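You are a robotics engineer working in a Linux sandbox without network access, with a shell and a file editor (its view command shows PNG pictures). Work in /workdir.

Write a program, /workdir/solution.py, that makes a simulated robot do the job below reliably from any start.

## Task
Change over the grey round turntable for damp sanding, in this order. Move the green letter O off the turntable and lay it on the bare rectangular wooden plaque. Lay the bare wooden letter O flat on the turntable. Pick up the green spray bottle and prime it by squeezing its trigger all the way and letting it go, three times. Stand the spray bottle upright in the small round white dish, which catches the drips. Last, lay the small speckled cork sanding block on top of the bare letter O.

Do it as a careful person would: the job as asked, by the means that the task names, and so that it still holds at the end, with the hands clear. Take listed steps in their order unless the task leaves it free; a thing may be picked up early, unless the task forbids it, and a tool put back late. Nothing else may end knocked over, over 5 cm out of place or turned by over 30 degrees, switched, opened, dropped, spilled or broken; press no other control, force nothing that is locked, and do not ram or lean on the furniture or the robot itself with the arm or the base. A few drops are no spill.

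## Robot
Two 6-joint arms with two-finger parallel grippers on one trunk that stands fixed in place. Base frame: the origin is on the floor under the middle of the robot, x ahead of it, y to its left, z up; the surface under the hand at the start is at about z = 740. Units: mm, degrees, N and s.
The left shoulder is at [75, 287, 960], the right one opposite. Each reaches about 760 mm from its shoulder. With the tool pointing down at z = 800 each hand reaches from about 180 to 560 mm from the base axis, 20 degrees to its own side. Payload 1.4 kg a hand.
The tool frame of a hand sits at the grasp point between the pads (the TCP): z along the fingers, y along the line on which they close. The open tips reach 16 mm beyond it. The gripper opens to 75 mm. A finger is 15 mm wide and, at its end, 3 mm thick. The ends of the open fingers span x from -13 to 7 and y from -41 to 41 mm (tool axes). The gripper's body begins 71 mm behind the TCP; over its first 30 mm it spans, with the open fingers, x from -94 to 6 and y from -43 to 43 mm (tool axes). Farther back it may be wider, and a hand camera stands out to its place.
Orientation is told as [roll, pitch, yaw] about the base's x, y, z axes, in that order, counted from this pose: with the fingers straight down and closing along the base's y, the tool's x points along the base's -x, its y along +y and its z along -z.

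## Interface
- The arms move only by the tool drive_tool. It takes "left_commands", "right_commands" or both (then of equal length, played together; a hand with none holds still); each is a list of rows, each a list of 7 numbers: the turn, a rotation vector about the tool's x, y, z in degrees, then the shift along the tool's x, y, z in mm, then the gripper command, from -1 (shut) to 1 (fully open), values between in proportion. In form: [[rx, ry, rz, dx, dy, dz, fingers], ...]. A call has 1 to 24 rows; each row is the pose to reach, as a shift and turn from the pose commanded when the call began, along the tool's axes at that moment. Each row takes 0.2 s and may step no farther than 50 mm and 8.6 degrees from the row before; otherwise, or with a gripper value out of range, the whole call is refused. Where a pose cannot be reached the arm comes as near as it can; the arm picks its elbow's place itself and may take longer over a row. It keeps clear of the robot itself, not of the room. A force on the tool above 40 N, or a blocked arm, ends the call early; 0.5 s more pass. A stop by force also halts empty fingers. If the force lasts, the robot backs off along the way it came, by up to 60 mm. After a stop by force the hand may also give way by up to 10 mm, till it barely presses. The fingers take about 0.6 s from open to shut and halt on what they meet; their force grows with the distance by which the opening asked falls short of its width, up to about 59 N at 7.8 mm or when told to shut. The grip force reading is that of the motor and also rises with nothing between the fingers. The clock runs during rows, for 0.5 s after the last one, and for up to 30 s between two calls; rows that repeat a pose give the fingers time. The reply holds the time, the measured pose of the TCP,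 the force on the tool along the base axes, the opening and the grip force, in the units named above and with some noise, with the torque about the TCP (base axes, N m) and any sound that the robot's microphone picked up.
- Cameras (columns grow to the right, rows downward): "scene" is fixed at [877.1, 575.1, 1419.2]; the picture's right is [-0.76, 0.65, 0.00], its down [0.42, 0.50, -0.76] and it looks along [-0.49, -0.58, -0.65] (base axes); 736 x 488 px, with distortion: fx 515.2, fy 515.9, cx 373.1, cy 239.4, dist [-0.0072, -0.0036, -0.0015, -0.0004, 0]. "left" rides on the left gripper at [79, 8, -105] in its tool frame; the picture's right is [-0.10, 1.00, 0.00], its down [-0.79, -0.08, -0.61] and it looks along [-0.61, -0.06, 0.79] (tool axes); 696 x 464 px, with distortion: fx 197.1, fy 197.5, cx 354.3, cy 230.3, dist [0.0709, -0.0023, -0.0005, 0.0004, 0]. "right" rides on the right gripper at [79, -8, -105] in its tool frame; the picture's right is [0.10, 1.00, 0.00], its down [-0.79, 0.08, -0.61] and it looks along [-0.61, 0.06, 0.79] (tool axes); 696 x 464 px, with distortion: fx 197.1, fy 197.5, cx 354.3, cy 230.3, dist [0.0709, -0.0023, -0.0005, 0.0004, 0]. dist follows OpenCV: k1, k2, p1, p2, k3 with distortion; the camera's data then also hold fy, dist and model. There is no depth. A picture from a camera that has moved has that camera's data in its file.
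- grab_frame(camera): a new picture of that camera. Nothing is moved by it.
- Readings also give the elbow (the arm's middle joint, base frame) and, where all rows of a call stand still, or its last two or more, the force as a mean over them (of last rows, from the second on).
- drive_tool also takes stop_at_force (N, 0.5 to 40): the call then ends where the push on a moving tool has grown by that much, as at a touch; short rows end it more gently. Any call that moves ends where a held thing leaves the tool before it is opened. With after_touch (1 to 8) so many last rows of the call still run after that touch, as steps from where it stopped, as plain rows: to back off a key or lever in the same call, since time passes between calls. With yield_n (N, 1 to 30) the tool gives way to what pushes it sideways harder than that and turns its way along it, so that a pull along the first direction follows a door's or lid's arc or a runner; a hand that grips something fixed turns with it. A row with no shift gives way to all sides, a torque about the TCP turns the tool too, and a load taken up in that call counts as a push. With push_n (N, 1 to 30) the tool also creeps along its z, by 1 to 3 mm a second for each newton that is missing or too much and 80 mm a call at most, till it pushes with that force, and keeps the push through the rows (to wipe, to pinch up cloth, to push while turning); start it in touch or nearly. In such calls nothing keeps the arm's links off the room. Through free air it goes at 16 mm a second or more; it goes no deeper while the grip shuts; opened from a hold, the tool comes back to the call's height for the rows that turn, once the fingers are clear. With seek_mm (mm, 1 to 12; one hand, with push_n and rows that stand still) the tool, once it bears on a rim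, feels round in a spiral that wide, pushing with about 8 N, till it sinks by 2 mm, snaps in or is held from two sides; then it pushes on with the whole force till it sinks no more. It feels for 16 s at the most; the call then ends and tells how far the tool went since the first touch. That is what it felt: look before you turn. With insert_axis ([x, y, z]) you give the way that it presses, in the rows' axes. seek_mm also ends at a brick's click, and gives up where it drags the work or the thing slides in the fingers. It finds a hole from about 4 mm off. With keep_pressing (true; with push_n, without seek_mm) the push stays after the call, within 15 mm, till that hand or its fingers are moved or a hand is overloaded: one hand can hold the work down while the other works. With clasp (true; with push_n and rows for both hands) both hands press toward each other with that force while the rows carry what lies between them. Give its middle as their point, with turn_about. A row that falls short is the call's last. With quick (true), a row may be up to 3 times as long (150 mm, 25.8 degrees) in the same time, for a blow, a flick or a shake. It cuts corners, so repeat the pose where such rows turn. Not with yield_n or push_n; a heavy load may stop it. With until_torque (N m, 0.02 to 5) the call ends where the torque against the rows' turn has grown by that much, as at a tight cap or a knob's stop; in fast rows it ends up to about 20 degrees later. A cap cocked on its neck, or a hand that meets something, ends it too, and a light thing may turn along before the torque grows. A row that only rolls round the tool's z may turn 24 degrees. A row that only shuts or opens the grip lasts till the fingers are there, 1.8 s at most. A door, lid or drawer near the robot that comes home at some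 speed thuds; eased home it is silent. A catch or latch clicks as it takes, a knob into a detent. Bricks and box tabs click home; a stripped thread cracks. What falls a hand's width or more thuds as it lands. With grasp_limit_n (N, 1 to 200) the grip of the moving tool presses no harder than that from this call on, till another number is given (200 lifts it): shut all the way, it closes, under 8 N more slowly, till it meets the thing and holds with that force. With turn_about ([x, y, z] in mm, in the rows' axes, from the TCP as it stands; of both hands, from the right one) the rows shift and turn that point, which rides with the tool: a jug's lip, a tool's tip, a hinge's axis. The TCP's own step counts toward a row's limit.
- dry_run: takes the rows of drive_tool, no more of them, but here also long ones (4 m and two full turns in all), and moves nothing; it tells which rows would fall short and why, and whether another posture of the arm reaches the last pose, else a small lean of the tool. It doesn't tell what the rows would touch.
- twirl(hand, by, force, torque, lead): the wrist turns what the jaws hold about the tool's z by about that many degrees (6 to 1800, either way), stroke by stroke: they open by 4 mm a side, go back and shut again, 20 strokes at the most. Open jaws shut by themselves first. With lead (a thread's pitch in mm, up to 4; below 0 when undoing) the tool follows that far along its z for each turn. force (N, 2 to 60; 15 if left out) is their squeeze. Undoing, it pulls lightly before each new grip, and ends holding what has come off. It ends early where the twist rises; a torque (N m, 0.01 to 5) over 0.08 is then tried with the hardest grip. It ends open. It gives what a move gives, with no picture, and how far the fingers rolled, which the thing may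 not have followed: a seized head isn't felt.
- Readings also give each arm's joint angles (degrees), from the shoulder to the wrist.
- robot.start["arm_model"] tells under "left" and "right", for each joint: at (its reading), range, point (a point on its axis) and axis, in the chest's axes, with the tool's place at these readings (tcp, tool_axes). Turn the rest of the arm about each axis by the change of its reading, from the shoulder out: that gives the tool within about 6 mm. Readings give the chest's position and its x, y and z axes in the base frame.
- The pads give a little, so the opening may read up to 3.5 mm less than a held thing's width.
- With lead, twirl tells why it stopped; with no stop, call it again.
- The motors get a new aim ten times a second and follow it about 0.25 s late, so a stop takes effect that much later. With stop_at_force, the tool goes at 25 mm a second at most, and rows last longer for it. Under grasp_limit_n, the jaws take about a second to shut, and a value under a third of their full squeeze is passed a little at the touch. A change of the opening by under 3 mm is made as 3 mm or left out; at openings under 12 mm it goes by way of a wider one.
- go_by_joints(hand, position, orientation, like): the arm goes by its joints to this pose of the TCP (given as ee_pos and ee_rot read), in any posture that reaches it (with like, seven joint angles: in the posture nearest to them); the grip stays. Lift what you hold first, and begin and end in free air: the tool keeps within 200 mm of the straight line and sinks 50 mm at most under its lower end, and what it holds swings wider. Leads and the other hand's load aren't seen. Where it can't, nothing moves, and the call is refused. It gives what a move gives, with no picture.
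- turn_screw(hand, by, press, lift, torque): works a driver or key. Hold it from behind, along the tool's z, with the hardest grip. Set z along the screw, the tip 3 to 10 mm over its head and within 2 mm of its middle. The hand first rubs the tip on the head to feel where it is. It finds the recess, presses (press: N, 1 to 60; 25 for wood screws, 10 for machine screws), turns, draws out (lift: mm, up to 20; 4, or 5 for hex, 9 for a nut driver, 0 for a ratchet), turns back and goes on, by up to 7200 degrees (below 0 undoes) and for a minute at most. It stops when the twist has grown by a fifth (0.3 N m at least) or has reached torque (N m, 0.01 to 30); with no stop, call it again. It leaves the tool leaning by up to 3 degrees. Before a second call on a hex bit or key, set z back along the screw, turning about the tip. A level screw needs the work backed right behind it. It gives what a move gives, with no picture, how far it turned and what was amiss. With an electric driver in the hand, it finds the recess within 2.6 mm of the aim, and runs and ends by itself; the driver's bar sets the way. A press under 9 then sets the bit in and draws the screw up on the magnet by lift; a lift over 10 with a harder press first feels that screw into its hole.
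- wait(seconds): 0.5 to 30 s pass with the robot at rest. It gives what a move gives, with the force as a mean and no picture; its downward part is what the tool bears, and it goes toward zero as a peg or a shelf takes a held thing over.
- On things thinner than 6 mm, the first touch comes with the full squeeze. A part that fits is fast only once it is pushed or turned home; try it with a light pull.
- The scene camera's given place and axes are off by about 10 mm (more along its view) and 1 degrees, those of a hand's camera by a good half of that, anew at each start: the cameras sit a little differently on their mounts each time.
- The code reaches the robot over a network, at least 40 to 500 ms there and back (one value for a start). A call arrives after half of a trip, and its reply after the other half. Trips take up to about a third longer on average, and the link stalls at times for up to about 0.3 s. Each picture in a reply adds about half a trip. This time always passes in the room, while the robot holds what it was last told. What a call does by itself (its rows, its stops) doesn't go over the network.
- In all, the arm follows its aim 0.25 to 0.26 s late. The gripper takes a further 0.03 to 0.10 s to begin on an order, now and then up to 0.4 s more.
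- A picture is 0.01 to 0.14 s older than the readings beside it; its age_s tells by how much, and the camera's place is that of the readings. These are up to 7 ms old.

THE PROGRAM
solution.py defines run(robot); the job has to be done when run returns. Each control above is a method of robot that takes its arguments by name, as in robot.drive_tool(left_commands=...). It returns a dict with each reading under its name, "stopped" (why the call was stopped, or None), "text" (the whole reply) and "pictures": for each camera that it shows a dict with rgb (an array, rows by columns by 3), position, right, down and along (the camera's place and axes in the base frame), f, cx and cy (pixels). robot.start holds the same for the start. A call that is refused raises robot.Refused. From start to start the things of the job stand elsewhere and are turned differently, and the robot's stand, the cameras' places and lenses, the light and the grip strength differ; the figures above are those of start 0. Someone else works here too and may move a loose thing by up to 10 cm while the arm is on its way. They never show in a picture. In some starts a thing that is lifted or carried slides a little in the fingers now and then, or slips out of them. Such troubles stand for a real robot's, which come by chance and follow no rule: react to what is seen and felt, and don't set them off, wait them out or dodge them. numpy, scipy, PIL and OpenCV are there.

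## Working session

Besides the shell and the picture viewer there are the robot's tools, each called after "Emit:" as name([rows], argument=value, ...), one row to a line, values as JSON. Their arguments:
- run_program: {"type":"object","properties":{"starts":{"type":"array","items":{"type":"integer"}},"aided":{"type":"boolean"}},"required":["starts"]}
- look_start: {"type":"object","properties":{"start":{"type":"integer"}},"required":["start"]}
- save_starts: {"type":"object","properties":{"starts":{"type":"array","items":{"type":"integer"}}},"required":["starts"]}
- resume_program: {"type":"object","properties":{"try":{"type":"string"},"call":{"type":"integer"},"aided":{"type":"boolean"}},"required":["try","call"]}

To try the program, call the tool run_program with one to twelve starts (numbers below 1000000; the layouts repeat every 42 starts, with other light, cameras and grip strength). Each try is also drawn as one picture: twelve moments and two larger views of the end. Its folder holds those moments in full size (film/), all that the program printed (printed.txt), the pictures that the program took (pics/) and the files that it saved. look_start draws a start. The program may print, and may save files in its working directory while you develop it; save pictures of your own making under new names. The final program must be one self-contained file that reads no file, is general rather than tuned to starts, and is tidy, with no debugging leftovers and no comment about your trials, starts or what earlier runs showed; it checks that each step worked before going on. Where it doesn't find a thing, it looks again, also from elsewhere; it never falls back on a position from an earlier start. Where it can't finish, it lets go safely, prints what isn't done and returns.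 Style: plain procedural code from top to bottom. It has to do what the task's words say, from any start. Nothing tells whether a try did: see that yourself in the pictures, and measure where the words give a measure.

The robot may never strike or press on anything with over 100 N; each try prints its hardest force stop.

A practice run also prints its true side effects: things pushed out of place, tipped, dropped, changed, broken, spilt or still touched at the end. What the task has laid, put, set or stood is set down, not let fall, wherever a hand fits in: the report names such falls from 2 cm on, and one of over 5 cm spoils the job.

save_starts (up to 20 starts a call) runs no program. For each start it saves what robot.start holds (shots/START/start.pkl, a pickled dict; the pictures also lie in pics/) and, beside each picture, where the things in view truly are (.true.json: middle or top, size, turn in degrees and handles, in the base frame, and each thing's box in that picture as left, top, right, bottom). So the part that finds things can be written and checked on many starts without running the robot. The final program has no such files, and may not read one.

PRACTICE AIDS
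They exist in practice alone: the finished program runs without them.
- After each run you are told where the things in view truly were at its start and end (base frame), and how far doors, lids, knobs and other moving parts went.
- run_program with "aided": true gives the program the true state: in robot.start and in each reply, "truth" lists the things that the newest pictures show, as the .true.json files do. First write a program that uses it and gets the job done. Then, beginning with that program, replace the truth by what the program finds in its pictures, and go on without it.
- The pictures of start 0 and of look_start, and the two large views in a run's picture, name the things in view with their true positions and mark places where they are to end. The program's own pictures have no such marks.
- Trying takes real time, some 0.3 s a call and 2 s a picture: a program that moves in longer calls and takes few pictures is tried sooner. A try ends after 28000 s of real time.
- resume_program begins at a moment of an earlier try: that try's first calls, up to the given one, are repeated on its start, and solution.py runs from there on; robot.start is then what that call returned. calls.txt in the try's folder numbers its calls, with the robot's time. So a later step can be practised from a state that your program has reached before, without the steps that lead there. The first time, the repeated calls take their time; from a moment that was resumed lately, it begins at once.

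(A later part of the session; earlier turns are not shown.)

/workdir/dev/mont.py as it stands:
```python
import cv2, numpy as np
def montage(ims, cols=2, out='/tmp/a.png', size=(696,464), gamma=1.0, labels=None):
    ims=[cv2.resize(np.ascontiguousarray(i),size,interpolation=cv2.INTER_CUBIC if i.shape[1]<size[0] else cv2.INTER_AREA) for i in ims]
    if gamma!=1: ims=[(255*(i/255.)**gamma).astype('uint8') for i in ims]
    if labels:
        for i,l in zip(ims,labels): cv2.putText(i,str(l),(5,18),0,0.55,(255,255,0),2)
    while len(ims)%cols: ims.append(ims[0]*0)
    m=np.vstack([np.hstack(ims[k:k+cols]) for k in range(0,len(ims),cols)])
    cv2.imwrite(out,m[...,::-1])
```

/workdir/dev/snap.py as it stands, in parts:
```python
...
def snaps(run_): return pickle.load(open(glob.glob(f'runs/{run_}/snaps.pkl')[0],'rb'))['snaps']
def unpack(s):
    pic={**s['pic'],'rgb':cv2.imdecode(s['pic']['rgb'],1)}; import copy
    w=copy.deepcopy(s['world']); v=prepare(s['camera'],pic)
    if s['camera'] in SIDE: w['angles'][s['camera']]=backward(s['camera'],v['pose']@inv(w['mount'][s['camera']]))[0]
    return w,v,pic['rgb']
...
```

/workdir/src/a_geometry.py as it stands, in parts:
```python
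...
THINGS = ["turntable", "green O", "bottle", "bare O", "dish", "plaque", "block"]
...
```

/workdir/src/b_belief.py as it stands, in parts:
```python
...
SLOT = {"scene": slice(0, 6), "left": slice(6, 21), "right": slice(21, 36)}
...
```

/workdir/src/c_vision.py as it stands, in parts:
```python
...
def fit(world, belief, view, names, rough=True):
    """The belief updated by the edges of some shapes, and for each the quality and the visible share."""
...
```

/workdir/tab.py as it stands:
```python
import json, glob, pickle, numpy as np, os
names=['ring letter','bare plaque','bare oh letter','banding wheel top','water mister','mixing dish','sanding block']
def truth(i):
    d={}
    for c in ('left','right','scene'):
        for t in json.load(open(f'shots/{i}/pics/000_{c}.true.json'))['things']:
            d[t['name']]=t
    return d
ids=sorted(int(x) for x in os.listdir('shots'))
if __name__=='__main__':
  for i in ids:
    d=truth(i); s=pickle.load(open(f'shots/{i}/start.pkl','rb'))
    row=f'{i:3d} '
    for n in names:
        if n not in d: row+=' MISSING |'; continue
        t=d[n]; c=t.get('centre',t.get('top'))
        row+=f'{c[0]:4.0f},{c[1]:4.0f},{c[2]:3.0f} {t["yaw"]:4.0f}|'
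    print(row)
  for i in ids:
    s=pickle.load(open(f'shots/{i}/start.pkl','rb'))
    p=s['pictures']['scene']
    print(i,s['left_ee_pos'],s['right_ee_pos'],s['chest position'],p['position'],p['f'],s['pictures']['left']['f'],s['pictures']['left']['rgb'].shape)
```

```bash
cd /workdir && cat src/f_job.py dev/wrap.py dev/mk.sh dev/lg.sh dev/snap.py
```

```text
# ---------------------------------------------------------------- taking and laying

STROKES = 3
PULLED = 43, 54  # the opening across the collar and a trigger that is pulled all the way


def home_in(world, hand, target, way, tolerance, names):
    """Brings a tool in line with target(), which each picture makes surer, and a short way before it."""
    for count in range(6):
        glide(world, hand, pose(way) @ target())
        if count % 2 == 0:
            look(world, hand, names)
        T, now = target(), tool_pose(world, hand)
        miss = norm(np.cross(T[:3, 3] - now[:3, 3], unit(way)))
        if miss < tolerance * (1 + 0.2 * count) and apart(T, now)[1] < 2 + 0.4 * count:
            return
        if miss > 35:
            break
    raise RuntimeError(f"the {hand} hand did not come in line with the {names[-1]}")


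def pick(world, hand, name, grasp):
    park(world, OTHER[hand])
    planned = thing_pose(world, name)
    travel(world, hand, raised(planned @ grasp, HOVER))
    set_fingers(world, hand, OPENINGS[name])
    if name not in look(world, hand, [name]) and name not in look(world, "scene", [name]):
        raise RuntimeError(f"the {name} is not where it was")
    if np.max(apart(planned, thing_pose(world, name))) > 16:
        raise RuntimeError(f"the {name} has moved")
    world["failed grasps"][name].append(grasp)
    home_in(world, hand, lambda: thing_pose(world, name) @ grasp, 35 * UP, 3, [name])
    world["touched"].add(name)
    if feel(world, hand, thing_pose(world, name) @ grasp) > 6:
        raise RuntimeError(f"the fingers did not get down round the {name}")
    set_fingers(world, hand, 0)
    if not -7 < world["width"][hand] - WIDTHS[name] < 12:
        set_fingers(world, hand, OPENINGS[name])
        raise RuntimeError(f"the fingers missed the {name}")
    hold = inv(tool_pose(world, hand)) @ thing_pose(world, name)
    world["belief"] = with_thing(world["belief"], name, hold, GRIPPED, hand)
    lift(world, hand, HOVER - 10)
    world["failed grasps"][name].pop()
    look(world, hand, [name])


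def best_end(world, hand, name, ends, inertia):
    """Of some poses for a held thing, the one that suits the way it is held, or None."""
    grasp = inv(world["belief"]["place"][name])
    now = thing_pose(world, name)
    change = norm(ends[0][:, :2, 3] - now[:2, 3], axis=1) + 2 * apart(ends[0], now)[1]
    cost = laying_cost(world, hand, name, grasp[None], ends)[0] + inertia * change
    return ends[0][cost.argmin()] if np.isfinite(cost.min(initial=np.inf)) else None


def set_down(world, hand, name, ends, target=None):
    """Lays a held thing in one of the poses that ends() gives. Returns False if none is in reach."""
    park(world, OTHER[hand])
    names = [name, target] if target else [name]

    def base():
        return thing_pose(world, target) if target else np.eye(4)

    for count in range(4):
        end = best_end(world, hand, name, ends(), 0.03 if count else 0.002)
        if end is None:
            return False
        if count and np.max(apart(raised(end, HOVER), thing_pose(world, name))) < 22:
            break
        travel(world, hand, raised(end, HOVER) @ inv(world["belief"]["place"][name]))
        seen = look(world, "scene", names) + look(world, hand, names)
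        if target and target not in seen:
            locate(world, target)
    end = inv(base()) @ end

    def tool_goal():
        return base() @ end @ inv(world["belief"]["place"][name])

    home_in(world, hand, tool_goal, {"plaque": 45}.get(target, 33) * UP, {"dish": 2, "plaque": 2.5}.get(target, 4), names)
    T = tool_goal()
    if feel(world, hand, raised(T, 3)) > 8:
        raise RuntimeError(f"the {name} met something before it was down")
    for depth in (10, 20):
        glide(world, hand, raised(T, -depth), 3, 0, stop_at_force=14)
        if tool_pose(world, hand)[2, 3] > T[2, 3] - depth + 6:
            break
    else:
        raise RuntimeError(f"the {name} found no rest")
    let_go(world, hand, level(thing_pose(world, name), (base() @ end)[2, 3]))
    return True


def let_go(world, hand, T=None):
    name = held(world, hand)
    count_as_put_down(world, name, T)
    set_fingers(world, hand, min(75, world["width"][hand] + (34 if name == "bottle" else 20)))
    glide(world, hand, raised(tool_pose(world, hand), HOVER))
    look(world, hand, [name])


def put_aside(world, hand, name, spot=None):
    """Sets a held thing on a free spot: the one given, else the nearest."""
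    def ends():
        poses, cost = free_spots(world, name)
        return poses, cost + np.max(apart(poses, thing_pose(world, name) if spot is None else spot), 0) / 10

    if not set_down(world, hand, name, ends):
        raise RuntimeError(f"no free spot for the {name}")


def take(world, name, onward_cost):
    """Picks a thing up in a way that suits its next use, after shifting it if need be. Returns the hand."""
    for _ in range(3):
        _, hand, grasp, spot = plan(world, name, onward_cost)
        if hand is None:
            break
        pick(world, hand, name, grasp)
        if spot is None:
            return hand
        put_aside(world, hand, name, spot)
        locate(world, name)
    raise RuntimeError(f"no grasp of the {name} will do")


def rests_on(world, name, target):
    if world["belief"]["holder"][name]:
        return False
    T = inv(thing_pose(world, target)) @ thing_pose(world, name)
    room = {"plaque": (55, 44), "turntable": (55, 55), "dish": (12, 12), "bare O": (28, 35)}[target]
    return T[2, 2] > 0.985 and abs(T[2, 3] - TOPS[target]) < 7 and (np.abs(T[:2, 3]) < room).all()


def bring(world, name, target):
    hand = world["belief"]["holder"][name]
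    if not hand:
        locate(world, target, name)
        if rests_on(world, name, target):
            return
        ends = goals(world, name, target, 10)
        hand = take(world, name, lambda arm, grasps: laying_cost(world, arm, name, grasps, ends).min(1, initial=np.inf))
    if not set_down(world, hand, name, lambda: goals(world, name, target, 5), target):
        put_aside(world, hand, name)
        raise RuntimeError(f"the {name} has to be held in another way")
    locate(world, name)
    if not rests_on(world, name, target):
        raise RuntimeError(f"the {name} did not stay on the {target}")


# ---------------------------------------------------------------- priming

def squeeze_trigger(world, hand):
    """Pulls the trigger and lets it go. The hand follows the trigger, so that the collar stays put."""
    start = world["aim"][hand]
    back = thing_pose(world, "bottle")[:3, 0]
    world["opening"][hand] = 64
    drive(world, hand, [start] * 2)
    for opening, shift in ((57, 5), (0, 9)):
        world["opening"][hand] = opening
        drive(world, hand, [pose(shift * back) @ start] * (2 if opening else 5))
    width = world["width"][hand]
    world["opening"][hand] = 75
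    drive(world, hand, [start] * 5)
    return PULLED[0] < width < PULLED[1] and world["width"][hand] > 70


def prime(world):
    holder = world["belief"]["holder"]["bottle"]
    if not holder:
        locate(world, "dish", "bottle")
        ends = goals(world, "bottle", "dish", 10)
        holder = take(world, "bottle", lambda arm, grasps: priming_options(world, arm, grasps)[0] + np.minimum(
            laying_cost(world, arm, "bottle", grasps, ends).min(1, initial=np.inf), REGRASP + 2))
    hand, grasp = OTHER[holder], inv(world["belief"]["place"]["bottle"])
    cost, place, squeeze = (column[0] for column in priming_options(world, holder, grasp[None]))
    if not np.isfinite(cost):
        put_aside(world, holder, "bottle")
        raise RuntimeError("the bottle has to be held in another way")
    park(world, hand)
    travel(world, holder, place @ grasp)
    look(world, "scene", ["bottle"])

    def tool_goal():
        return thing_pose(world, "bottle") @ squeeze

    set_fingers(world, hand, 75)
    travel(world, hand, tool_goal() @ pose([0, 0, -RUN_IN]))
    if "bottle" not in look(world, hand, ["bottle"]):
        raise RuntimeError("the bottle is not seen as it is held")
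    try:
        home_in(world, hand, tool_goal, -38 * tool_goal()[:3, 2], 2.5, ["bottle"])
        if feel(world, hand, tool_goal()) > 8:
            raise RuntimeError("the fingers did not get round the trigger")
        while world["strokes"] < STROKES:
            if not squeeze_trigger(world, hand):
                raise RuntimeError("the trigger was not pulled all the way")
            world["strokes"] += 1
    finally:
        set_fingers(world, hand, 75)
        glide(world, hand, tool_pose(world, hand) @ pose([0, 0, -RUN_IN]))
    look(world, hand, ["bottle"])


# ---------------------------------------------------------------- the job

def get_clear(world):
    """After trouble: idle fingers open, and a hand that is low among the things comes up."""
    for hand in SIDE:
        name = held(world, hand)
        points = apply(thing_pose(world, name), LOADS[name]) if name else apply(tool_pose(world, hand), OPEN_HAND)
        if not name:
            set_fingers(world, hand, max(world["opening"][hand], 60))
        if min(distance(obstacles(world), points).min(), points[:, 2].min() - TABLE) < 20:
            lift(world, hand, 45)


def persist(world, tries, step, *arguments):
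    """Tries a step until it works, and tells whether it did."""
    for count in range(tries):
        try:
            if count:
                get_clear(world)
            step(world, *arguments)
            return True
        except (RuntimeError, world["robot"].Refused) as trouble:
            print("Trouble:", trouble)
    return False


def rest(world):
    """Sets down whatever is held and takes both hands clear."""
    for hand in SIDE:
        if held(world, hand):
            put_aside(world, hand, held(world, hand))
        park(world, hand)


def first_world(robot):
    aims = {hand: read_pose(robot.start, hand) for hand in SIDE}
    world = {"robot": robot, "belief": first_belief(), "angles": {}, "width": {}, "aim": aims,
             "opening": dict.fromkeys(SIDE, 75), "parked": set(), "touched": set(), "strokes": 0,
             "scene": prepare("scene", robot.start["pictures"]["scene"]), "dice": np.random.default_rng(0),
             "mount": {hand: inv(aims[hand]) @ prepare(hand, robot.start["pictures"][hand])["pose"] for hand in SIDE},
             "witnesses": {name: set() for name in THINGS}, "failed grasps": {name: [] for name in THINGS},
             "clutter gap": np.zeros(FIELD.shape[:2]), "outside": np.zeros(FIELD.shape[:2])}
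    note(world, robot.start)
    world["last angles"] = dict(world["angles"])
    return world


STEPS = [("find the things", survey),
         ("lay the green O on the plaque", bring, "green O", "plaque"),
         ("lay the bare O on the turntable", bring, "bare O", "turntable"),
         ("prime the bottle", prime),
         ("stand the bottle in the dish", bring, "bottle", "dish"),
         ("lay the block on the bare O", bring, "block", "bare O")]


def run(robot):
    world = first_world(robot)
    todo = list(STEPS)
    while todo and persist(world, 7, *todo[0][1:]):
        todo.pop(0)
    persist(world, 3, rest)
    print("Not done: " + "; ".join(step[0] for step in todo) if todo else "The turntable is changed over.")


# ================= development wrapper
import pickle, time, copy, traceback
_N={'green O':'ring letter','bare O':'bare oh letter','plaque':'bare plaque','block':'sanding block','dish':'mixing dish','turntable':'banding wheel top','bottle':'water mister'}
_LOG=[]; _SNAP=[]; _T={'truth':None,'time':0,'calls':0,'pic':None}
np.set_printoptions(precision=1,suppress=True,linewidth=220)
def _log(*a): _LOG.append('%3d %5.1f '%(_T['calls'],_T['time'])+' '.join(str(x) for x in a))
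class _Robot:
    def __init__(s,r): s.r=r; s.start=r.start; s.Refused=r.Refused; _T['truth']=r.start.get('truth')
    def __getattr__(s,k):
        f=getattr(s.r,k)
        def g(**kw):
            _T['calls']+=1
            r=f(**kw); _T['time']=r.get('time_s',_T['time'])
            if k=='grab_frame': _T['truth']=r.get('truth'); _T['pic']=r['pictures'][kw['camera']]
            elif k!='go_by_joints':
                h='left' if 'left_commands' in kw or kw.get('hand')=='left' else 'right'
                snd=r['text'][r['text'].find('sound'):][:80].replace('\n',' ') if 'sound' in r['text'] else ''
                _log('     ',k[:5],h[0],len(kw.get(h+'_commands',[])),np.array(r[h+'_ee_pos']),'w',r[h+'_width'],'f',r[h+'_finger_force'],np.array(r[h+'_contact_force']),(r['stopped'] or '')[:70],snd)
            return r
        return g
def _errs(world):
    if not _T['truth']: return ''
    out=''
    things=_T['truth']['things'] if isinstance(_T['truth'],dict) else _T['truth']
    d={t['name']:t for t in things}
    for k,n in _N.items():
        if n in d and k in world['belief']['place']:
            t=d[n]; c=np.array(t.get('centre',t.get('top')))
            m={'bottle':[-8.7,0,112.5],'turntable':[0,0,58],'dish':[0,0,14],'plaque':[0,0,9]}.get(k,[0,0,15.3])
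            T=thing_pose(world,k); e=apply(T,np.array([m],float))[0]-c
            if norm(e)>3 or world['belief']['holder'][k]: out+=' %s(%.0f,%.0f,%.0f%s)'%(k[:3],*e,' tilt %s/%.0f'%(t.get('tilt'),np.degrees(np.arccos(min(1,T[2,2])))) if world['belief']['holder'][k] or t.get('tilt') else '')
    if 'small spray bottle trigger' in d and d['small spray bottle trigger']['now']>0.5: out+=' trig %s'%d['small spray bottle trigger']['now']
    return out
_study=study
def study(world,view,wanted=(),anywhere=False):
    snap=copy.deepcopy({k:v for k,v in world.items() if k not in('robot','scene','clutter gap','outside','dice')})
    t=time.process_time(); seen=_study(world,view,wanted,anywhere)
    pic=_T['pic'] if _T['pic'] is not None else world['robot'].start['pictures'][view['camera']]
    _SNAP.append({'world':snap,'camera':view['camera'],'wanted':list(wanted),'anywhere':anywhere,'truth':_T['truth'],'pic':{**pic,'rgb':cv2.imencode('.png',pic['rgb'])[1]},'after':world['belief']})
    _log('look#%d'%(len(_SNAP)-1),view['camera'],'want',[n[:3] for n in wanted],'seen',' '.join(n[:3] for n in seen),'|',_errs(world),'%.1fs'%(time.process_time()-t))
    return seen
def _trace(name,show=lambda a,r:''):
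    f=globals()[name]
    def g(*a,**k):
        t=time.process_time()
        try: r=f(*a,**k)
        except Exception as e: _log('!!',name,repr(e)[:150]); raise
        _log('<',name,[x for x in a[1:] if isinstance(x,str)],show(a,r),'%.1fs'%(time.process_time()-t)); return r
    globals()[name]=g
def _d(T):
    z=T[:3,2]; return '%s h%.0f t%.0f'%(T[:3,3],np.degrees(np.arctan2(z[1],z[0])),np.degrees(np.arccos(np.clip(-z[2],-1,1))))
_trace('plan',lambda a,r:'cost %.1f %s %s spot %s'%(r[0],r[1],r[2] is not None and _d(thing_pose(a[0],a[1])@r[2]),r[3] is not None and r[3][:3,3]))
_trace('home_in',lambda a,r:'miss %s %.1fdeg'%(tool_pose(a[0],a[1])[:3,3]-a[2]()[:3,3]-a[3],apart(a[2](),tool_pose(a[0],a[1]))[1]))
_trace('glide',lambda a,r:'miss %s %.1fdeg'%(tool_pose(a[0],a[1])[:3,3]-a[2][:3,3],apart(a[2],tool_pose(a[0],a[1]))[1]))
_trace('travel',lambda a,r:_d(a[2])+' miss %s'%(tool_pose(a[0],a[1])[:3,3]-a[2][:3,3]))
_trace('route',lambda a,r:'n %d gap %.0f'%(len(r),path_cost(a[0],a[1],forward(a[1],r)[0])[1].min()))
for _n in ('pick','set_down','lift','locate','squeeze_trigger','get_clear'): _trace(_n,lambda a,r:r if r is not None else '')
_first_world=first_world
def first_world(robot):
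    _T['world']=_first_world(robot); return _T['world']
_run=run
def run(robot):
    try: _run(_Robot(robot))
    except Exception: print(traceback.format_exc()[-1500:])
    open('log.txt','w').write('\n'.join(_LOG)+'\n')
    w=_T['world']; pickle.dump({'snaps':_SNAP,'maps':{k:w[k] for k in('clutter gap','outside')}},open('snaps.pkl','wb'))
#!/bin/sh
cd /workdir; if [ "$1" = final ]; then cat src/[a-f]_*.py > solution.py; else cat src/[a-f]_*.py dev/wrap.py > solution.py; fi; python -c "import solution" && wc -l solution.py
#!/bin/sh
# usage: lg.sh run from to [all]
f=$(ls /workdir/runs/$1/log.txt)
awk -v a=${2:-0} -v b=${3:-9999} '$1>=a && $1<=b' $f | { if [ -n "$4" ]; then grep -v '< route'; else grep -v -e '< route' -e '< lift' -e '< glide' -e '< locate' -e '< get_clear' | awk '$3!="drive" || /stopped|sound/'; fi; } | sed -e 's/  */ /g' -e "s/'//g" -e 's/ [0-9]\.[0-9]s$//' -e 's/\[ /[/g' | cut -c1-${W:-170}
import sys; sys.path.insert(0,'dev')
from load import *
def snaps(run_): return pickle.load(open(glob.glob(f'runs/{run_}/snaps.pkl')[0],'rb'))['snaps']
def unpack(s):
    pic={**s['pic'],'rgb':cv2.imdecode(s['pic']['rgb'],1)}; import copy
    w=copy.deepcopy(s['world']); v=prepare(s['camera'],pic)
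    if s['camera'] in SIDE: w['angles'][s['camera']]=backward(s['camera'],v['pose']@inv(w['mount'][s['camera']]))[0]
    return w,v,pic['rgb']
if __name__=='__main__':
    S=snaps(sys.argv[1]); ims=[]; ks=[int(k) for k in sys.argv[2:]]
    for k in ks:
        w,v,rgb=unpack(S[k]); ims.append(draw(w,S[k]['after'],v,rgb,THINGS+['finger','thumb']))
    montage(ims,2 if len(ims)<5 else 3,size=(900,600) if len(ims)<5 else (660,440),labels=ks)
```

View /workdir/start0/pics/000_scene.png

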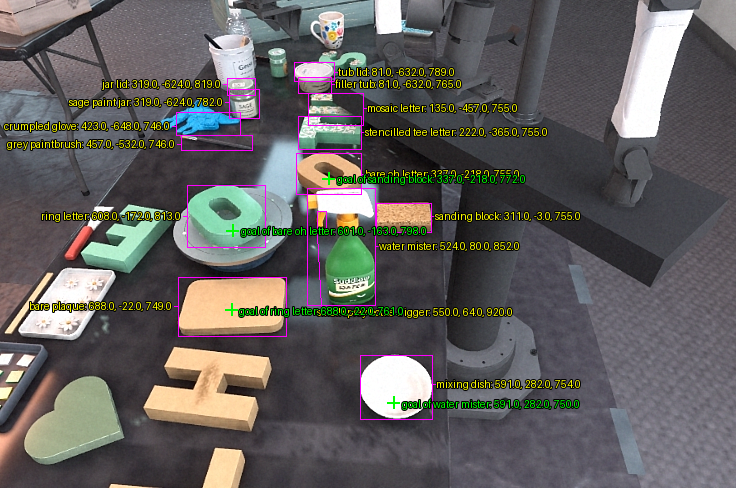

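```bash
cd /workdir && ls; ls runs; ls dev; cat dev/load.py; ls runs/010*/ | head -30
```

```text
dev
pics
runs
shots
solution.py
src
start0
tab.py
004_start0
005_start0
006_start0
006_start1
006_start11
006_start8
007_start0
007_start11
008_start0
009_start0
009_start1
010_start0
010_start1
010_start33
cam0.py
errdata.pkl
explore1.py
explore2.py
explore3.py
explore4.py
fitlog.py
kin0.py
lag.py
lg.sh
load.py
mk.sh
mont.py
mounts.pkl
plan0.py
scenecams.pkl
snap.py
t1.py
t2.py
t3.py
t4.py
t5.py
t6.py
t7.py
t8.py
vis0.py
wrap.py
import sys,pickle,time,glob,os; sys.path.insert(0,'dev'); sys.path.insert(0,'.')
exec(compile(''.join(open(f).read() for f in sorted(glob.glob('/workdir/src/[a-f]_*.py'))),'all','exec'))
from tab import truth, ids
from mont import montage
np.set_printoptions(precision=1,suppress=True,linewidth=200)
NAMES={'green O':'ring letter','bare O':'bare oh letter','plaque':'bare plaque','block':'sanding block','dish':'mixing dish','turntable':'banding wheel top','bottle':'water mister'}
def true_poses(things):
    d={t['name']:t for t in things}; out={}
    for k,n in NAMES.items():
        if n not in d: continue
        t=d[n]; c=t.get('centre',t.get('top'))
        out[k]=pose([c[0],c[1],t['foot_top_z'][0] if 'foot_top_z' in t else 740],turn('z',t['yaw']))
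    if 'bottle' in out: out['bottle']=out['bottle']@pose([8.7,0,0])
    return out
def rpose(r,hand): return pose(r[hand+'_ee_pos'],turn('xyz',r[hand+'_ee_rot'])@DOWN)
def mkworld(s):
    w={'belief':first_belief(),'angles':{h:backward(h,rpose(s,h))[0] for h in SIDE},'width':{h:s[h+'_width'] for h in SIDE}}
    w['mount']={h:inv(rpose(s,h))@prepare(h,s['pictures'][h])['pose'] for h in SIDE}
    w.update({'last angles':dict(w['angles']),'touched':set(),'witnesses':{n:set() for n in THINGS},'clutter':np.ones(FIELD.shape[:2],bool),'failed grasps':{}})
    return w
def perr(name,T,U):
    d=T[:3,3]-U[:3,3]; a=untwist(inv(U)@T)[5]; p={'bottle':360}.get(name,180)
    return norm(d), 0 if name in('dish','turntable') else (a+p/2)%p-p/2
def draw(w,b,v,rgb,names,zoom=2):
    im=cv2.resize(rgb,None,fx=zoom,fy=zoom,interpolation=cv2.INTER_CUBIC)
    e=expected_edges(w,b,v,names)
    if e:
      for p,c in zip(e['pixel'],e['crease']): cv2.circle(im,tuple(int(x) for x in np.round(((p+.5)*zoom-.5)*16)),14,(0,0,255) if c else (255,0,0),-1,cv2.LINE_AA,4)
    return im
runs/010_start0/:
calls.txt
film
film.png
log.txt
pics
printed.txt
snaps.pkl
solution.py

runs/010_start1/:
calls.txt
film
film.png
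log.txt
pics
printed.txt
snaps.pkl
solution.py

runs/010_start33/:
calls.txt
film
film.png
log.txt
pics
printed.txt
snaps.pkl
solution.py
```

```bash
cd /workdir && cat runs/010_start33/printed.txt; W=150 dev/lg.sh 010_start33 0 140 | head -90
```

```text
Trouble: the left hand did not come in line with the bare O
Trouble: the block did not stay on the bare O
Trouble: lost sight of the block
Trouble: no grasp of the block will do
Trouble: no grasp of the block will do
Trouble: no grasp of the block will do
Trouble: no grasp of the block will do
Trouble: no grasp of the block will do
Not done: lay the block on the bare O
 0 0.0 look#0 scene want [tur, gre, bot, bar, dis, pla, blo] seen tur gre bot bar dis pla blo | gre(12,8,0) bar(14,6,0) pla(11,8,0) blo(12,6,0) dis(8,
 0 0.0 look#1 left want [tur, gre, bot, bar, dis, pla, blo] seen tur gre bot bar dis pla blo | gre(6,1,0) bar(6,-1,0) pla(4,2,-0) blo(5,-0,-0) dis(498
 0 0.0 look#2 right want [tur, bot, dis] seen | gre(3,2,0) pla(2,3,-0) dis(496,-213,0) tur(8,1,0)
 5 26.5 < travel [left] [309.7 369.1 1031.5] h-26 t30 miss [-0.6 0.4 -0.1]
 6 26.5 look#3 left want [tur, bot, dis] seen tur gre bar pla blo | gre(4,2,0) bar(6,-1,0) pla(2,3,-0) blo(4,0,-0) dis(495,-211,0) tur(9,1,1)
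 9 36.0 < travel [right] [373.8 189.2 1026.1] h45 t47 miss [1.8 1.9 2.4]
 11 37.4 look#4 right want [tur, bot, dis] seen tur gre bot pla | gre(-3,-3,-0) bar(-6,-2,0) pla(-3,-0,-0) blo(-6,-2,-1) dis(489,-218,0) bot(-6,-0,1)
 14 46.1 < travel [left] [523.1 374.7 1022.4] h58 t42 miss [0.7 1.1 -4.9]
 15 46.1 look#5 left want [bot, dis] seen tur dis pla | gre(-3,-3,-0) bar(-6,-2,0) blo(-6,-2,-1) dis(-3,-2,0) bot(-6,-1,1)
 18 58.0 < travel [right] [233.6 -506.8 1050. ] h-50 t20 miss [-1.3 0.5 0.4]
 19 58.0 look#6 scene want [bot, dis] seen tur gre bot bar dis pla blo | gre(-4,-2,-0) bar(-5,-2,0) pla(-3,-0,0) blo(-5,-2,-1) dis(-4,1,-0) tur(-2,-2,
 22 66.6 < travel [left] [34.7 523.9 1022.9] h58 t26 miss [1.3 -2.1 -1.6]
 23 66.6 look#7 left want [bot] seen tur gre bot dis pla blo | gre(-4,-3,-0) bar(-6,-3,0) pla(-4,-0,-0) blo(-6,-2,-1) dis(-5,1,0) tur(-4,-2,1)
 24 66.6 look#8 scene want [bot] seen tur gre bot bar dis pla blo | gre(-5,-2,-1) bar(-6,-3,0) pla(-4,-1,-0) blo(-6,-2,-1) dis(-5,1,-0) tur(-4,-2,1) b
 25 66.6 look#9 scene want [pla, gre] seen tur gre bot bar dis pla blo | gre(-5,-2,-1) bar(-6,-3,0) pla(-4,-1,-0) blo(-6,-2,-1) dis(-5,1,0) tur(-4,-3,
 25 66.6 < plan [green O] cost 0.0 left [495.1 316.6 823.1] h-47 t15 spot False
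 28 80.2 < travel [left] [495.1 316.6 883.1] h-47 t15 miss [2.2 0.6 2.1]
 30 81.4 look#10 left want [gre] seen tur gre bar blo | gre(-4,-2,-1) bar(-6,-3,1) pla(-5,-1,-0) blo(-7,-2,-1) dis(-5,1,0) tur(-4,-2,1) bot(-6,-1,1)
 32 83.8 look#11 left want [gre] seen tur gre bar pla blo | gre(-4,-2,-1) bar(-6,-4,1) pla(-5,-2,-0) blo(-7,-2,-1) dis(-5,1,0) tur(-4,-2,1) bot(-6,-1,
 32 83.8 < home_in [left] miss [0.2 1.2 -1. ] 0.2deg
 36 91.3 look#12 left want [gre] seen tur gre bar blo | gre(-4,-2,1 tilt 1/1) bar(-6,-4,1) pla(-4,-2,-0) blo(-7,-2,-1) dis(-5,1,0) tur(-4,-2,1) bot(-6
 36 91.3 < pick [left, green O]
 38 95.0 < travel [left] [485. 464.6 841. ] h-6 t15 miss [-0.4 -0.7 -1. ]
 39 95.0 look#13 scene want [gre, pla] seen tur gre bot bar dis pla blo | gre(-4,1,2 tilt 1/1) bar(-6,-4,1) pla(-5,-1,-1) blo(-7,-2,-1) dis(-5,1,0) tu
 40 95.0 look#14 left want [gre, pla] seen tur gre pla | gre(-5,-0,0 tilt 1/1) bar(-6,-4,1) pla(-6,0,-0) blo(-7,-2,-1) dis(-5,0,0) tur(-5,-0,1) bot(-7
 42 97.2 look#15 left want [gre, pla] seen tur gre pla | gre(-6,1,-0 tilt 0/0) bar(-6,-4,1) pla(-6,1,-0) blo(-7,-3,-1) dis(-5,0,0) tur(-5,0,1) bot(-7,
 42 97.2 < home_in [left] miss [0.2 -0.9 -0.3] 0.4deg
 44 102.8 drive l 5 [488.6 468.9 781.5] w 36.3 f 56.6 [2. -0.1 0. ] stopped in row 5 (left hand): the force on the tool changed by as much 
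 47 106.1 look#16 left want [gre] seen tur gre | gre(-6,-0,0) bar(-6,-4,1) pla(-7,0,-0) blo(-7,-3,-1) dis(-5,0,0) tur(-5,-0,1) bot(-7,-2,1)
 47 106.1 < set_down [left, green O, plaque] True
 48 106.1 look#17 scene want [gre] seen tur gre bot bar dis blo | gre(-5,-0,0) bar(-6,-3,1) pla(-6,0,-0) blo(-7,-2,-1) dis(-6,0,0) tur(-5,-2,1) bot(-7
 49 106.1 look#18 scene want [tur, bar] seen tur gre bot bar dis blo | gre(-5,-0,0) bar(-6,-3,1) pla(-6,-0,-0) blo(-7,-2,-1) dis(-6,0,0) tur(-6,-2,1) 
 49 106.1 < plan [bare O] cost 0.0 left [399.2 81.1 766.5] h-81 t15 spot False
 51 116.2 < travel [left] [399.2 81.1 826.5] h-81 t15 miss [-1.4 -0.9 -1.5]
 53 117.3 look#19 left want [bar] seen bar | gre(-6,-0,0) bar(-7,-4,1) pla(-6,-0,-0) blo(-8,-2,-1) dis(-6,0,0) tur(-6,-2,1) bot(-8,-2,1)
 55 118.9 look#20 left want [bar] seen bar | gre(-6,-0,0) bar(-7,-5,-0) pla(-6,-0,0) blo(-8,-2,-1) dis(-6,0,0) tur(-6,-2,1) bot(-8,-2,1)
 55 118.9 !! home_in RuntimeError(the left hand did not come in line with the bare O)
 55 118.9 !! pick RuntimeError(the left hand did not come in line with the bare O)
 57 122.0 look#21 scene want [tur, bar] seen tur gre bot bar dis blo | gre(-6,-1,0) bar(-7,-4,-0) pla(-6,-0,0) blo(-8,-3,-1) dis(-6,0,0) tur(-6,-3,1) 
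 57 122.0 < plan [bare O] cost 0.0 left [407.9 73.8 765.5] h-79 t15 spot False
 59 127.5 < travel [left] [407.9 73.8 825.5] h-79 t15 miss [1.5 -2. 0.1]
 60 127.5 look#22 left want [bar] seen bar | gre(-6,-1,0) bar(-6,-4,-0) pla(-6,-0,0) blo(-8,-3,-1) dis(-6,0,0) tur(-6,-3,1) bot(-8,-2,1)
 62 129.2 look#23 left want [bar] seen bar | gre(-6,-0,0) bar(-6,-4,-0) pla(-6,-0,0) blo(-7,-3,-1) dis(-6,0,0) tur(-6,-3,1) bot(-8,-2,1)
 62 129.2 < home_in [left] miss [-0.4 0.9 0. ] 0.6deg
 66 135.5 look#24 left want [bar] seen bar | gre(-6,-0,0) bar(-4,-3,0 tilt 1/1) pla(-6,-0,0) blo(-7,-3,-1) dis(-6,0,0) tur(-6,-3,1) bot(-8,-2,1)
 66 135.5 < pick [left, bare O]
 68 140.3 < travel [left] [494.4 316.6 881.8] h-79 t14 miss [-1.5 -0.9 2.2]
 69 140.3 look#25 scene want [bar, tur] seen tur gre bot bar dis blo | gre(-6,-1,0) bar(-5,-2,-1 tilt 1/0) pla(-6,-0,0) blo(-8,-3,-1) dis(-6,0,0) tur(
 70 140.3 look#26 left want [bar, tur] seen tur bar blo | gre(-6,-1,0) bar(-3,-2,-1 tilt 1/0) pla(-6,-0,0) blo(-8,-3,-1) dis(-6,0,0) tur(-6,-3,1) bot(
 72 143.0 look#27 left want [bar, tur] seen tur bar blo | gre(-6,-1,0) bar(-4,-4,-1 tilt 1/0) pla(-6,-0,0) blo(-8,-3,-1) dis(-6,0,0) tur(-5,-3,1) bot(
 72 143.0 < home_in [left] miss [-1.1 -0.9 -0.3] 0.3deg
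 77 150.9 look#28 left want [bar] seen tur bar blo | gre(-6,-1,0) bar(-5,-3,1) pla(-6,-0,0) blo(-8,-3,-1) dis(-6,0,0) tur(-5,-3,1) bot(-8,-2,1)
 77 150.9 < set_down [left, bare O, turntable] True
 78 150.9 look#29 scene want [bar] seen tur gre bot bar dis blo | gre(-6,-1,0) bar(-5,-2,1) pla(-6,-0,0) blo(-8,-3,-1) dis(-6,0,0) tur(-6,-3,1) bot(-8
 79 150.9 look#30 scene want [dis, bot] seen tur gre bot bar dis blo | gre(-6,-1,0) bar(-5,-1,1) pla(-6,-0,0) blo(-8,-3,-1) dis(-6,0,0) tur(-6,-4,1) b
 79 150.9 < plan [bottle] cost 3.3 left [200. 464.1 954.6] h-1 t35 spot False
 81 159.8 < travel [left] [200. 464.1 1014.6] h-1 t35 miss [-2. -1.6 -1.7]
 83 161.0 look#31 left want [bot] seen tur gre bot bar dis blo | gre(-5,-1,0) bar(-6,-2,0) pla(-6,-1,-0) blo(-7,-3,-1) dis(-6,-0,0) tur(-6,-3,1)
 85 163.1 look#32 left want [bot] seen tur gre bot bar dis blo | gre(-5,-2,0) bar(-6,-2,0) pla(-6,-1,-0) blo(-6,-3,-1) dis(-5,-0,1) tur(5,-8,1)
 85 163.1 < home_in [left] miss [-0.8 0.7 -0.2] 0.5deg
 89 170.3 look#33 left want [bot] seen tur gre bot bar dis blo | gre(-5,-2,0) bar(-6,-2,0) pla(-5,-1,-0) blo(-6,-3,-1) dis(-5,-0,1) tur(4,-8,1) bot(-2
 89 170.3 < pick [left, bottle]
 92 178.3 < travel [left] [419.2 122.4 1002.8] h-75 t35 miss [-4.9 1.4 -5.9]
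 93 178.3 look#34 scene want [bot] seen tur gre bot bar dis blo | gre(-5,-1,-0) bar(-5,-2,-0) pla(-5,-1,-0) blo(-7,-3,-1) dis(-5,0,1) tur(-3,-3,3) bot
 97 192.4 < travel [right] [344.1 119.5 935.7] h15 t90 miss [0.9 1.2 -0.4]
 98 192.4 look#35 right want [bot] seen bot | gre(-6,-1,-0) bar(-6,-2,-0) pla(-6,-0,-0) blo(-7,-2,-1) dis(-6,1,1) tur(-4,-3,3) bot(-7,-5,-2 tilt 2/2)
100 194.8 look#36 right want [bot] seen | gre(-6,-1,-0) bar(-6,-2,-0) pla(-6,-0,-0) blo(-7,-2,-1) dis(-6,1,1) tur(-4,-3,3) bot(-7,-6,-2 tilt 2/2)
100 194.8 < home_in [right] miss [0.3 -1. 1.1] 0.2deg
105 203.3 < squeeze_trigger [right] True
109 208.7 < squeeze_trigger [right] True
113 214.0 < squeeze_trigger [right] True
115 216.4 look#37 right want [bot] seen bot | gre(-6,-1,-0) bar(-6,-2,-0) pla(-6,-0,-0) blo(-7,-2,-1) dis(-6,1,1) tur(-4,-3,3) bot(-7,-3,-1 tilt 2/4)
118 228.5 < travel [right] [233.6 -506.8 1050. ] h-50 t20 miss [-0.1 -0.5 -0.1]
121 237.2 < travel [left] [279.7 663.8 1019.8] h6 t37 miss [-0.9 -0.5 -7.1]
122 237.2 look#38 scene want [bot, dis] seen tur gre bot bar dis blo | gre(-6,-1,-0) bar(-5,-1,-0) pla(-6,-0,-0) blo(-7,-3,-1) dis(-6,1,1) tur(-5,-3,3
123 237.2 look#39 left want [bot, dis] seen tur gre bot bar blo | gre(-5,-1,-0) bar(-5,-1,-0) pla(-6,-0,-0) blo(-7,-2,-1) dis(-6,1,1) tur(-3,-4,2) bot
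125 241.0 look#40 left want [bot, dis] seen tur gre bot bar dis | gre(-5,-1,-0) bar(-6,-2,-0) pla(-6,-1,-0) blo(-7,-2,-1) dis(-5,1,1) tur(-2,-4,2) bot
126 243.0 < home_in [left] miss [-0.8 -1. -5.9] 1.0deg
128 247.2 drive l 5 [287.6 663. 960.7] w 23.8 f 56.6 [0.1 -0.6 -0.5] stopped in row 4 (left hand): the force on the tool changed by as much 
131 250.6 look#41 left want [bot] seen tur gre bot bar blo | gre(-5,-1,0) bar(-6,-2,-0) pla(-6,-1,-0) blo(-7,-2,-1) dis(-5,1,1) tur(-3,-4,2) bot(-3,1,
131 250.6 < set_down [left, bottle, dish] True
132 250.6 look#42 scene want [bot] seen tur gre bot bar dis blo | gre(-5,-1,-0) bar(-6,-1,-0) pla(-6,-1,-0) blo(-7,-2,-1) dis(-5,1,1) tur(-5,-3,3) bot
133 250.6 look#43 scene want [bar, blo] seen tur gre bot bar dis blo | gre(-5,-1,-0) bar(-6,-1,-0) pla(-6,-1,-1) blo(-7,-3,-1) dis(-5,2,1) tur(-5,-3,3
133 250.6 < plan [block] cost 0.9 left [328.8 283.1 764.8] h17 t27 spot False
136 260.7 < travel [left] [328.8 283.1 824.8] h17 t27 miss [-3.1 0.5 -1.3]
138 262.3 look#44 left want [blo] seen gre bar blo | gre(-6,-1,-0) bar(-5,-1,-0) pla(-6,-0,-1) blo(-7,-2,-1) dis(-5,2,1) tur(-5,-3,3) bot(-5,1,2)
140 264.1 look#45 left want [blo] seen gre bar blo | gre(-6,-1,-0) bar(-6,-1,-0) pla(-6,-0,-1) blo(-6,-0,-1) dis(-5,2,1) tur(-5,-3,3) bot(-6,1,2)
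140 264.1 < home_in [left] miss [-2.7 -0.1 -0.4] 0.2deg
```

```bash
cd /workdir && W=170 dev/lg.sh 010_start33 50 57 all | cut -c1-170; python dev/snap.py 010_start33 19 20 35 36; sed -n 50,57p runs/010_start33/calls.txt | cut -c1-400
```

```text
 51 116.2 drive l 23 [407.3 81.8 825.6] w 56.3 f 0.1 [4.3 -1.5 1.2] 
 51 116.2 < travel [left] [399.2 81.1 826.5] h-81 t15 miss [-1.4 -0.9 -1.5]
 52 117.3 drive l 2 [406.6 82.2 824.5] w 64.3 f 0.2 [1. 0.3 1.6] 
 53 117.3 look#19 left want [bar] seen bar | gre(-6,-0,0) bar(-7,-4,1) pla(-6,-0,-0) blo(-8,-2,-1) dis(-6,0,0) tur(-6,-2,1) bot(-8,-2,1)
 54 118.9 drive l 3 [406.6 79.5 801.1] w 64.3 f 0.1 [-1.1 0.8 2. ] 
 54 118.9 < glide [left] miss [-0.9 -0.7 -1.1] 0.3deg
 55 118.9 look#20 left want [bar] seen bar | gre(-6,-0,0) bar(-7,-5,-0) pla(-6,-0,0) blo(-8,-2,-1) dis(-6,0,0) tur(-6,-2,1) bot(-8,-2,1)
 55 118.9 !! home_in RuntimeError(the left hand did not come in line with the bare O)
 55 118.9 !! pick RuntimeError(the left hand did not come in line with the bare O)
 56 122.0 drive l 9 [408.1 79.6 844.2] w 64.3 f 0.1 [-0.7 0.5 -1.6] 
 56 122.0 < lift [left]
 56 122.0 < get_clear []
 57 122.0 look#21 scene want [tur, bar] seen tur gre bot bar dis blo | gre(-6,-1,0) bar(-7,-4,-0) pla(-6,-0,0) blo(-8,-3,-1) dis(-6,0,0) tur(-6,-3,1) bot(-8,-2,1)
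 57 122.0 < locate [turntable, bare O]
 57 122.0 < plan [bare O] cost 0.0 left [407.9 73.8 765.5] h-79 t15 spot False
50 111.0 s go_by_joints
51 116.2 s drive_tool
52 117.3 s drive_tool
53 117.4 s grab_frame
54 118.9 s drive_tool
55 119.0 s grab_frame
56 122.0 s drive_tool
57 122.1 s grab_frame
```

View /tmp/a.png

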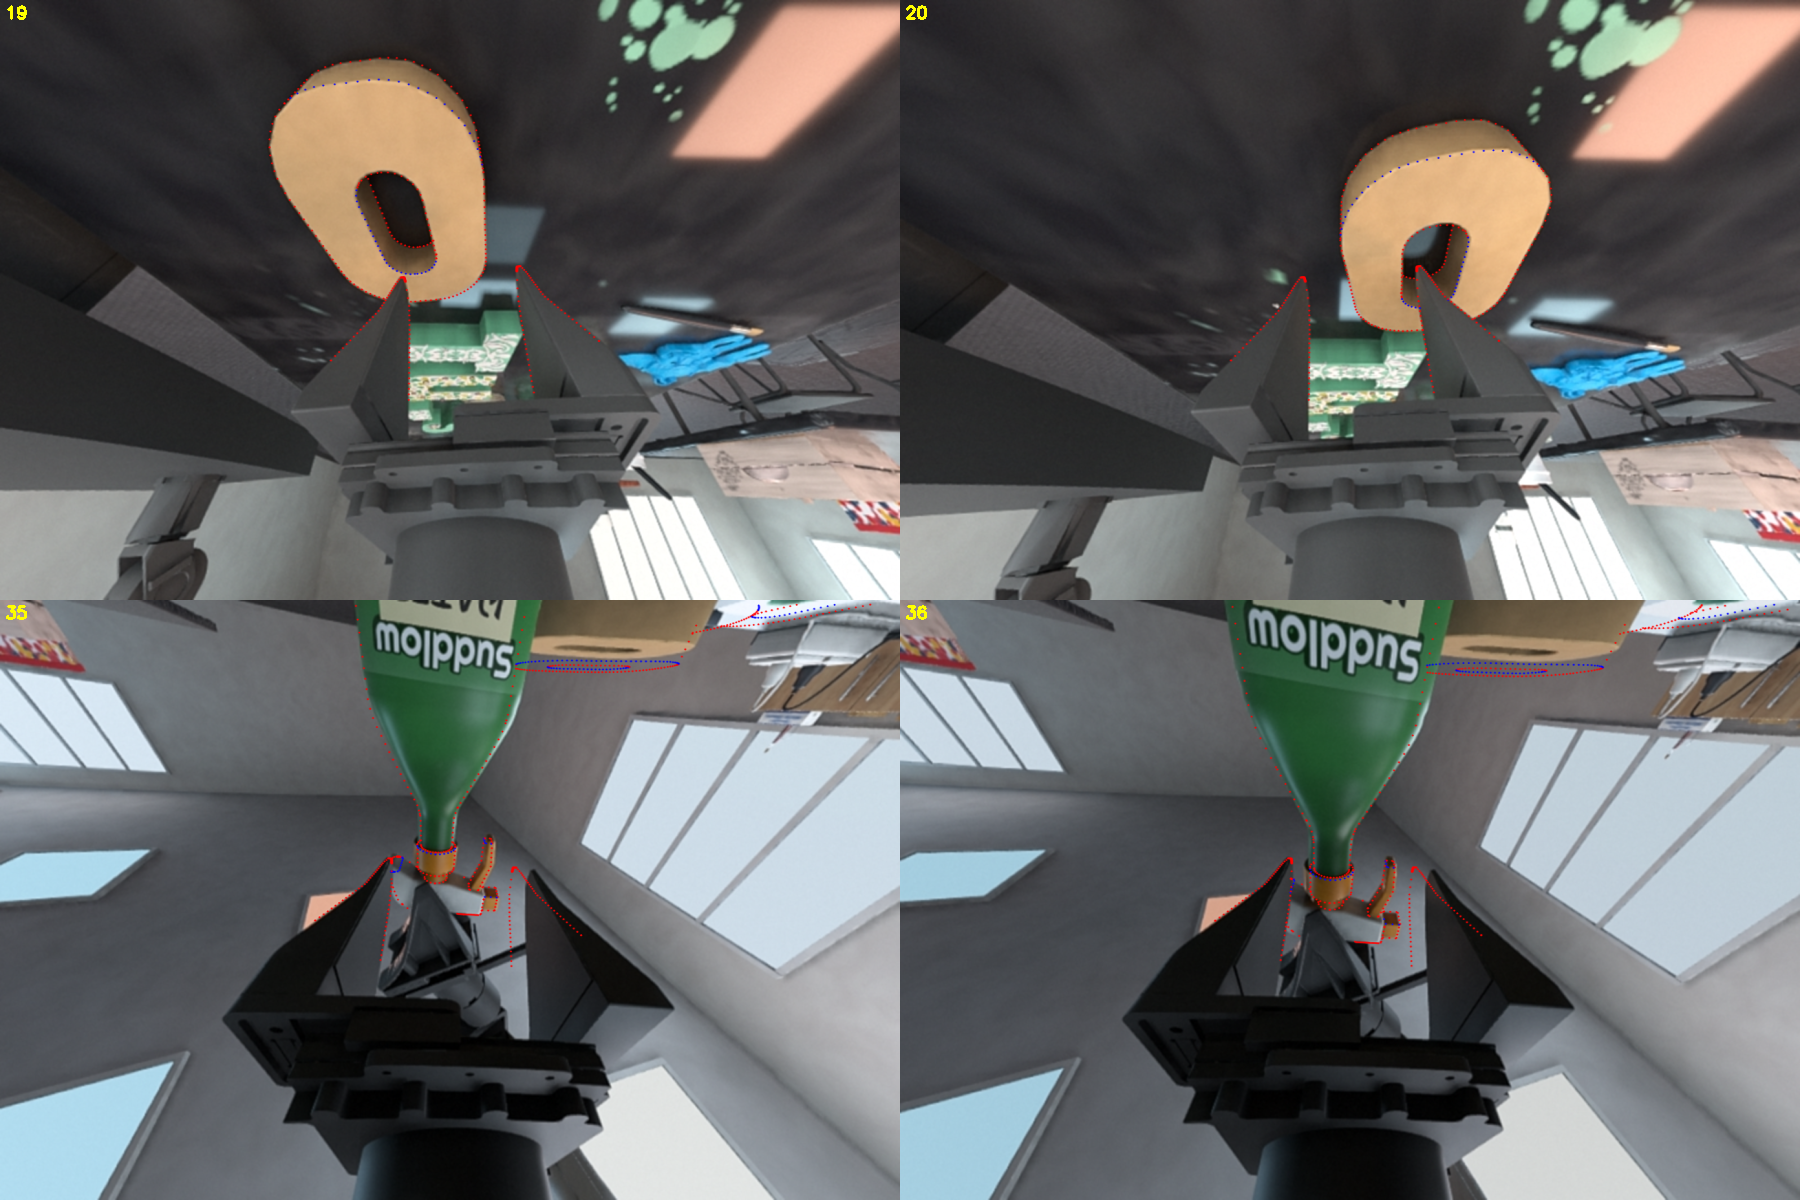

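```bash
cd /workdir && export OMP_NUM_THREADS=1 && cat > /tmp/x.py <<'E'
import sys; sys.path.insert(0,'dev')
from snap import *
S=snaps(sys.argv[1])
for k,s in enumerate(S):
    if s['camera']==sys.argv[2]:
        w,v,_=unpack(s); b=s['after']
        _,m=fit(w,b,v,THINGS+['finger','thumb'],False)
        print(k,w['width'][sys.argv[2]],b['error'][SLOT[sys.argv[2]]],np.sqrt(np.diag(b['cov']))[SLOT[sys.argv[2]]][9:],' '.join('%s %.2f'%(n[:3],q) for n,(q,_) in m.items() if n in('finger','thumb')))
E
python /tmp/x.py 010_start33 right; python /tmp/x.py 010_start33 left | head -8; python dev/snap.py 010_start33 2 4
```

```text
2 75.0 [ -0.1   0.4   0.6   2.3   1.8   1.2  12.9  -1.6  -3.1   3.7   6.5 -19.4  -0.2  -0.    0.3] [1.3 1.1 0.8 0.4 0.4 0.3] thu 0.58 fin 0.42
4 74.7 [  0.2   1.1   0.7   1.9   1.7  -0.7  20.1   0.1  -3.6   2.8   8.5 -18.3   0.6   0.2   0.7] [1.2 0.9 0.7 0.3 0.4 0.3] thu 0.25 fin 0.04
35 74.7 [  0.2   1.2   1.5   0.8   1.8  -0.7  17.6  -1.7   0.4   2.6   8.7 -17.9   0.6   0.3   0.9] [1.2 0.8 0.7 0.3 0.4 0.3] thu 0.40 fin 0.06
36 74.7 [  0.2   1.2   1.5   0.8   1.8  -0.8  17.7  -1.6   0.5   2.5   8.5 -17.9   0.6   0.3   1. ] [1.1 0.8 0.6 0.3 0.4 0.3] thu 0.43 fin 0.03
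37 74.7 [  0.2   1.2   1.5   1.    1.9  -0.8  18.   -1.5   0.4   2.5   8.4 -17.7   0.5   0.3   1. ] [1.1 0.8 0.6 0.3 0.4 0.3] thu 0.43 fin 0.05
56 74.7 [  0.1   1.2   1.5   1.4   1.6  -0.7  17.3  -1.    1.1   2.2   8.4 -17.6   0.5   0.4   1.1] [1.1 0.7 0.6 0.3 0.4 0.2] thu 0.24 fin 0.04
64 74.7 [ -0.1   1.3   1.4   1.8   1.5  -0.9  16.1  -1.6  -0.2   2.3   7.9 -17.4   0.3   0.3   1. ] [1.  0.6 0.6 0.2 0.4 0.2] thu 0.29 fin 0.07
67 74.7 [ -0.1   1.3   1.4   1.7   1.4  -0.7  16.1  -1.4  -0.3   2.4   7.8 -17.4   0.3   0.3   1. ] [1.  0.6 0.6 0.2 0.4 0.2] thu 0.23 fin 0.06
1 75.0 [-0.1 -0.  -0.1 -1.5  0.7  2.2 -4.4  0.8 -0.1 -1.3 -0.8 -5.9 -0.1  0.1  0.2] [1.2 1.  0.8 0.4 0.4 0.3] thu 0.39 fin 0.39
3 75.0 [ 0.1 -0.1 -0.2 -0.4  0.8  2.8 -1.8  2.  -0.8 -1.  -2.1 -6.3 -0.8  0.   0.2] [0.8 0.6 0.6 0.3 0.3 0.2] thu 0.41 fin 0.36
5 75.0 [  0.6  -0.2   0.   -0.5   0.7   2.8 -10.1   2.   -0.6  -0.8  -2.   -6.5  -0.7  -0.    0.4] [0.6 0.3 0.4 0.1 0.2 0.2] thu 0.27 fin 0.70
7 75.0 [ 0.6 -0.1  0.2  0.   0.6  3.2 -9.2  2.1  1.   0.2 -2.1 -6.5 -0.7 -0.4  0.5] [0.5 0.3 0.4 0.1 0.2 0.2] thu 0.66 fin 0.37
10 64.0 [ 0.4  0.1 -0.5  0.   0.8  3.1 -7.9  1.5 -1.6  0.5 -2.  -6.7 -0.7 -0.5  0.6] [0.5 0.2 0.3 0.1 0.2 0.1] thu 0.64 fin 0.54
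11 64.0 [ 0.4  0.1 -0.5  0.   0.9  3.1 -7.9  1.6 -1.6  0.6 -2.  -6.6 -0.7 -0.5  0.6] [0.4 0.2 0.3 0.1 0.2 0.1] thu 0.67 fin 0.40
12 36.3 [ 0.4  0.1 -0.5  0.1  0.9  3.1 -7.9  1.6 -1.8  0.6 -2.  -6.6 -0.7 -0.5  0.6] [0.4 0.2 0.3 0.1 0.2 0.1] thu 0.38 fin 0.57
14 36.3 [ 0.5  0.  -0.4  0.3  0.6  3.2 -7.4  1.3 -2.   0.5 -1.9 -6.7 -0.6 -0.5  0.6] [0.4 0.2 0.3 0.1 0.2 0.1] thu 0.68 fin 0.53
```

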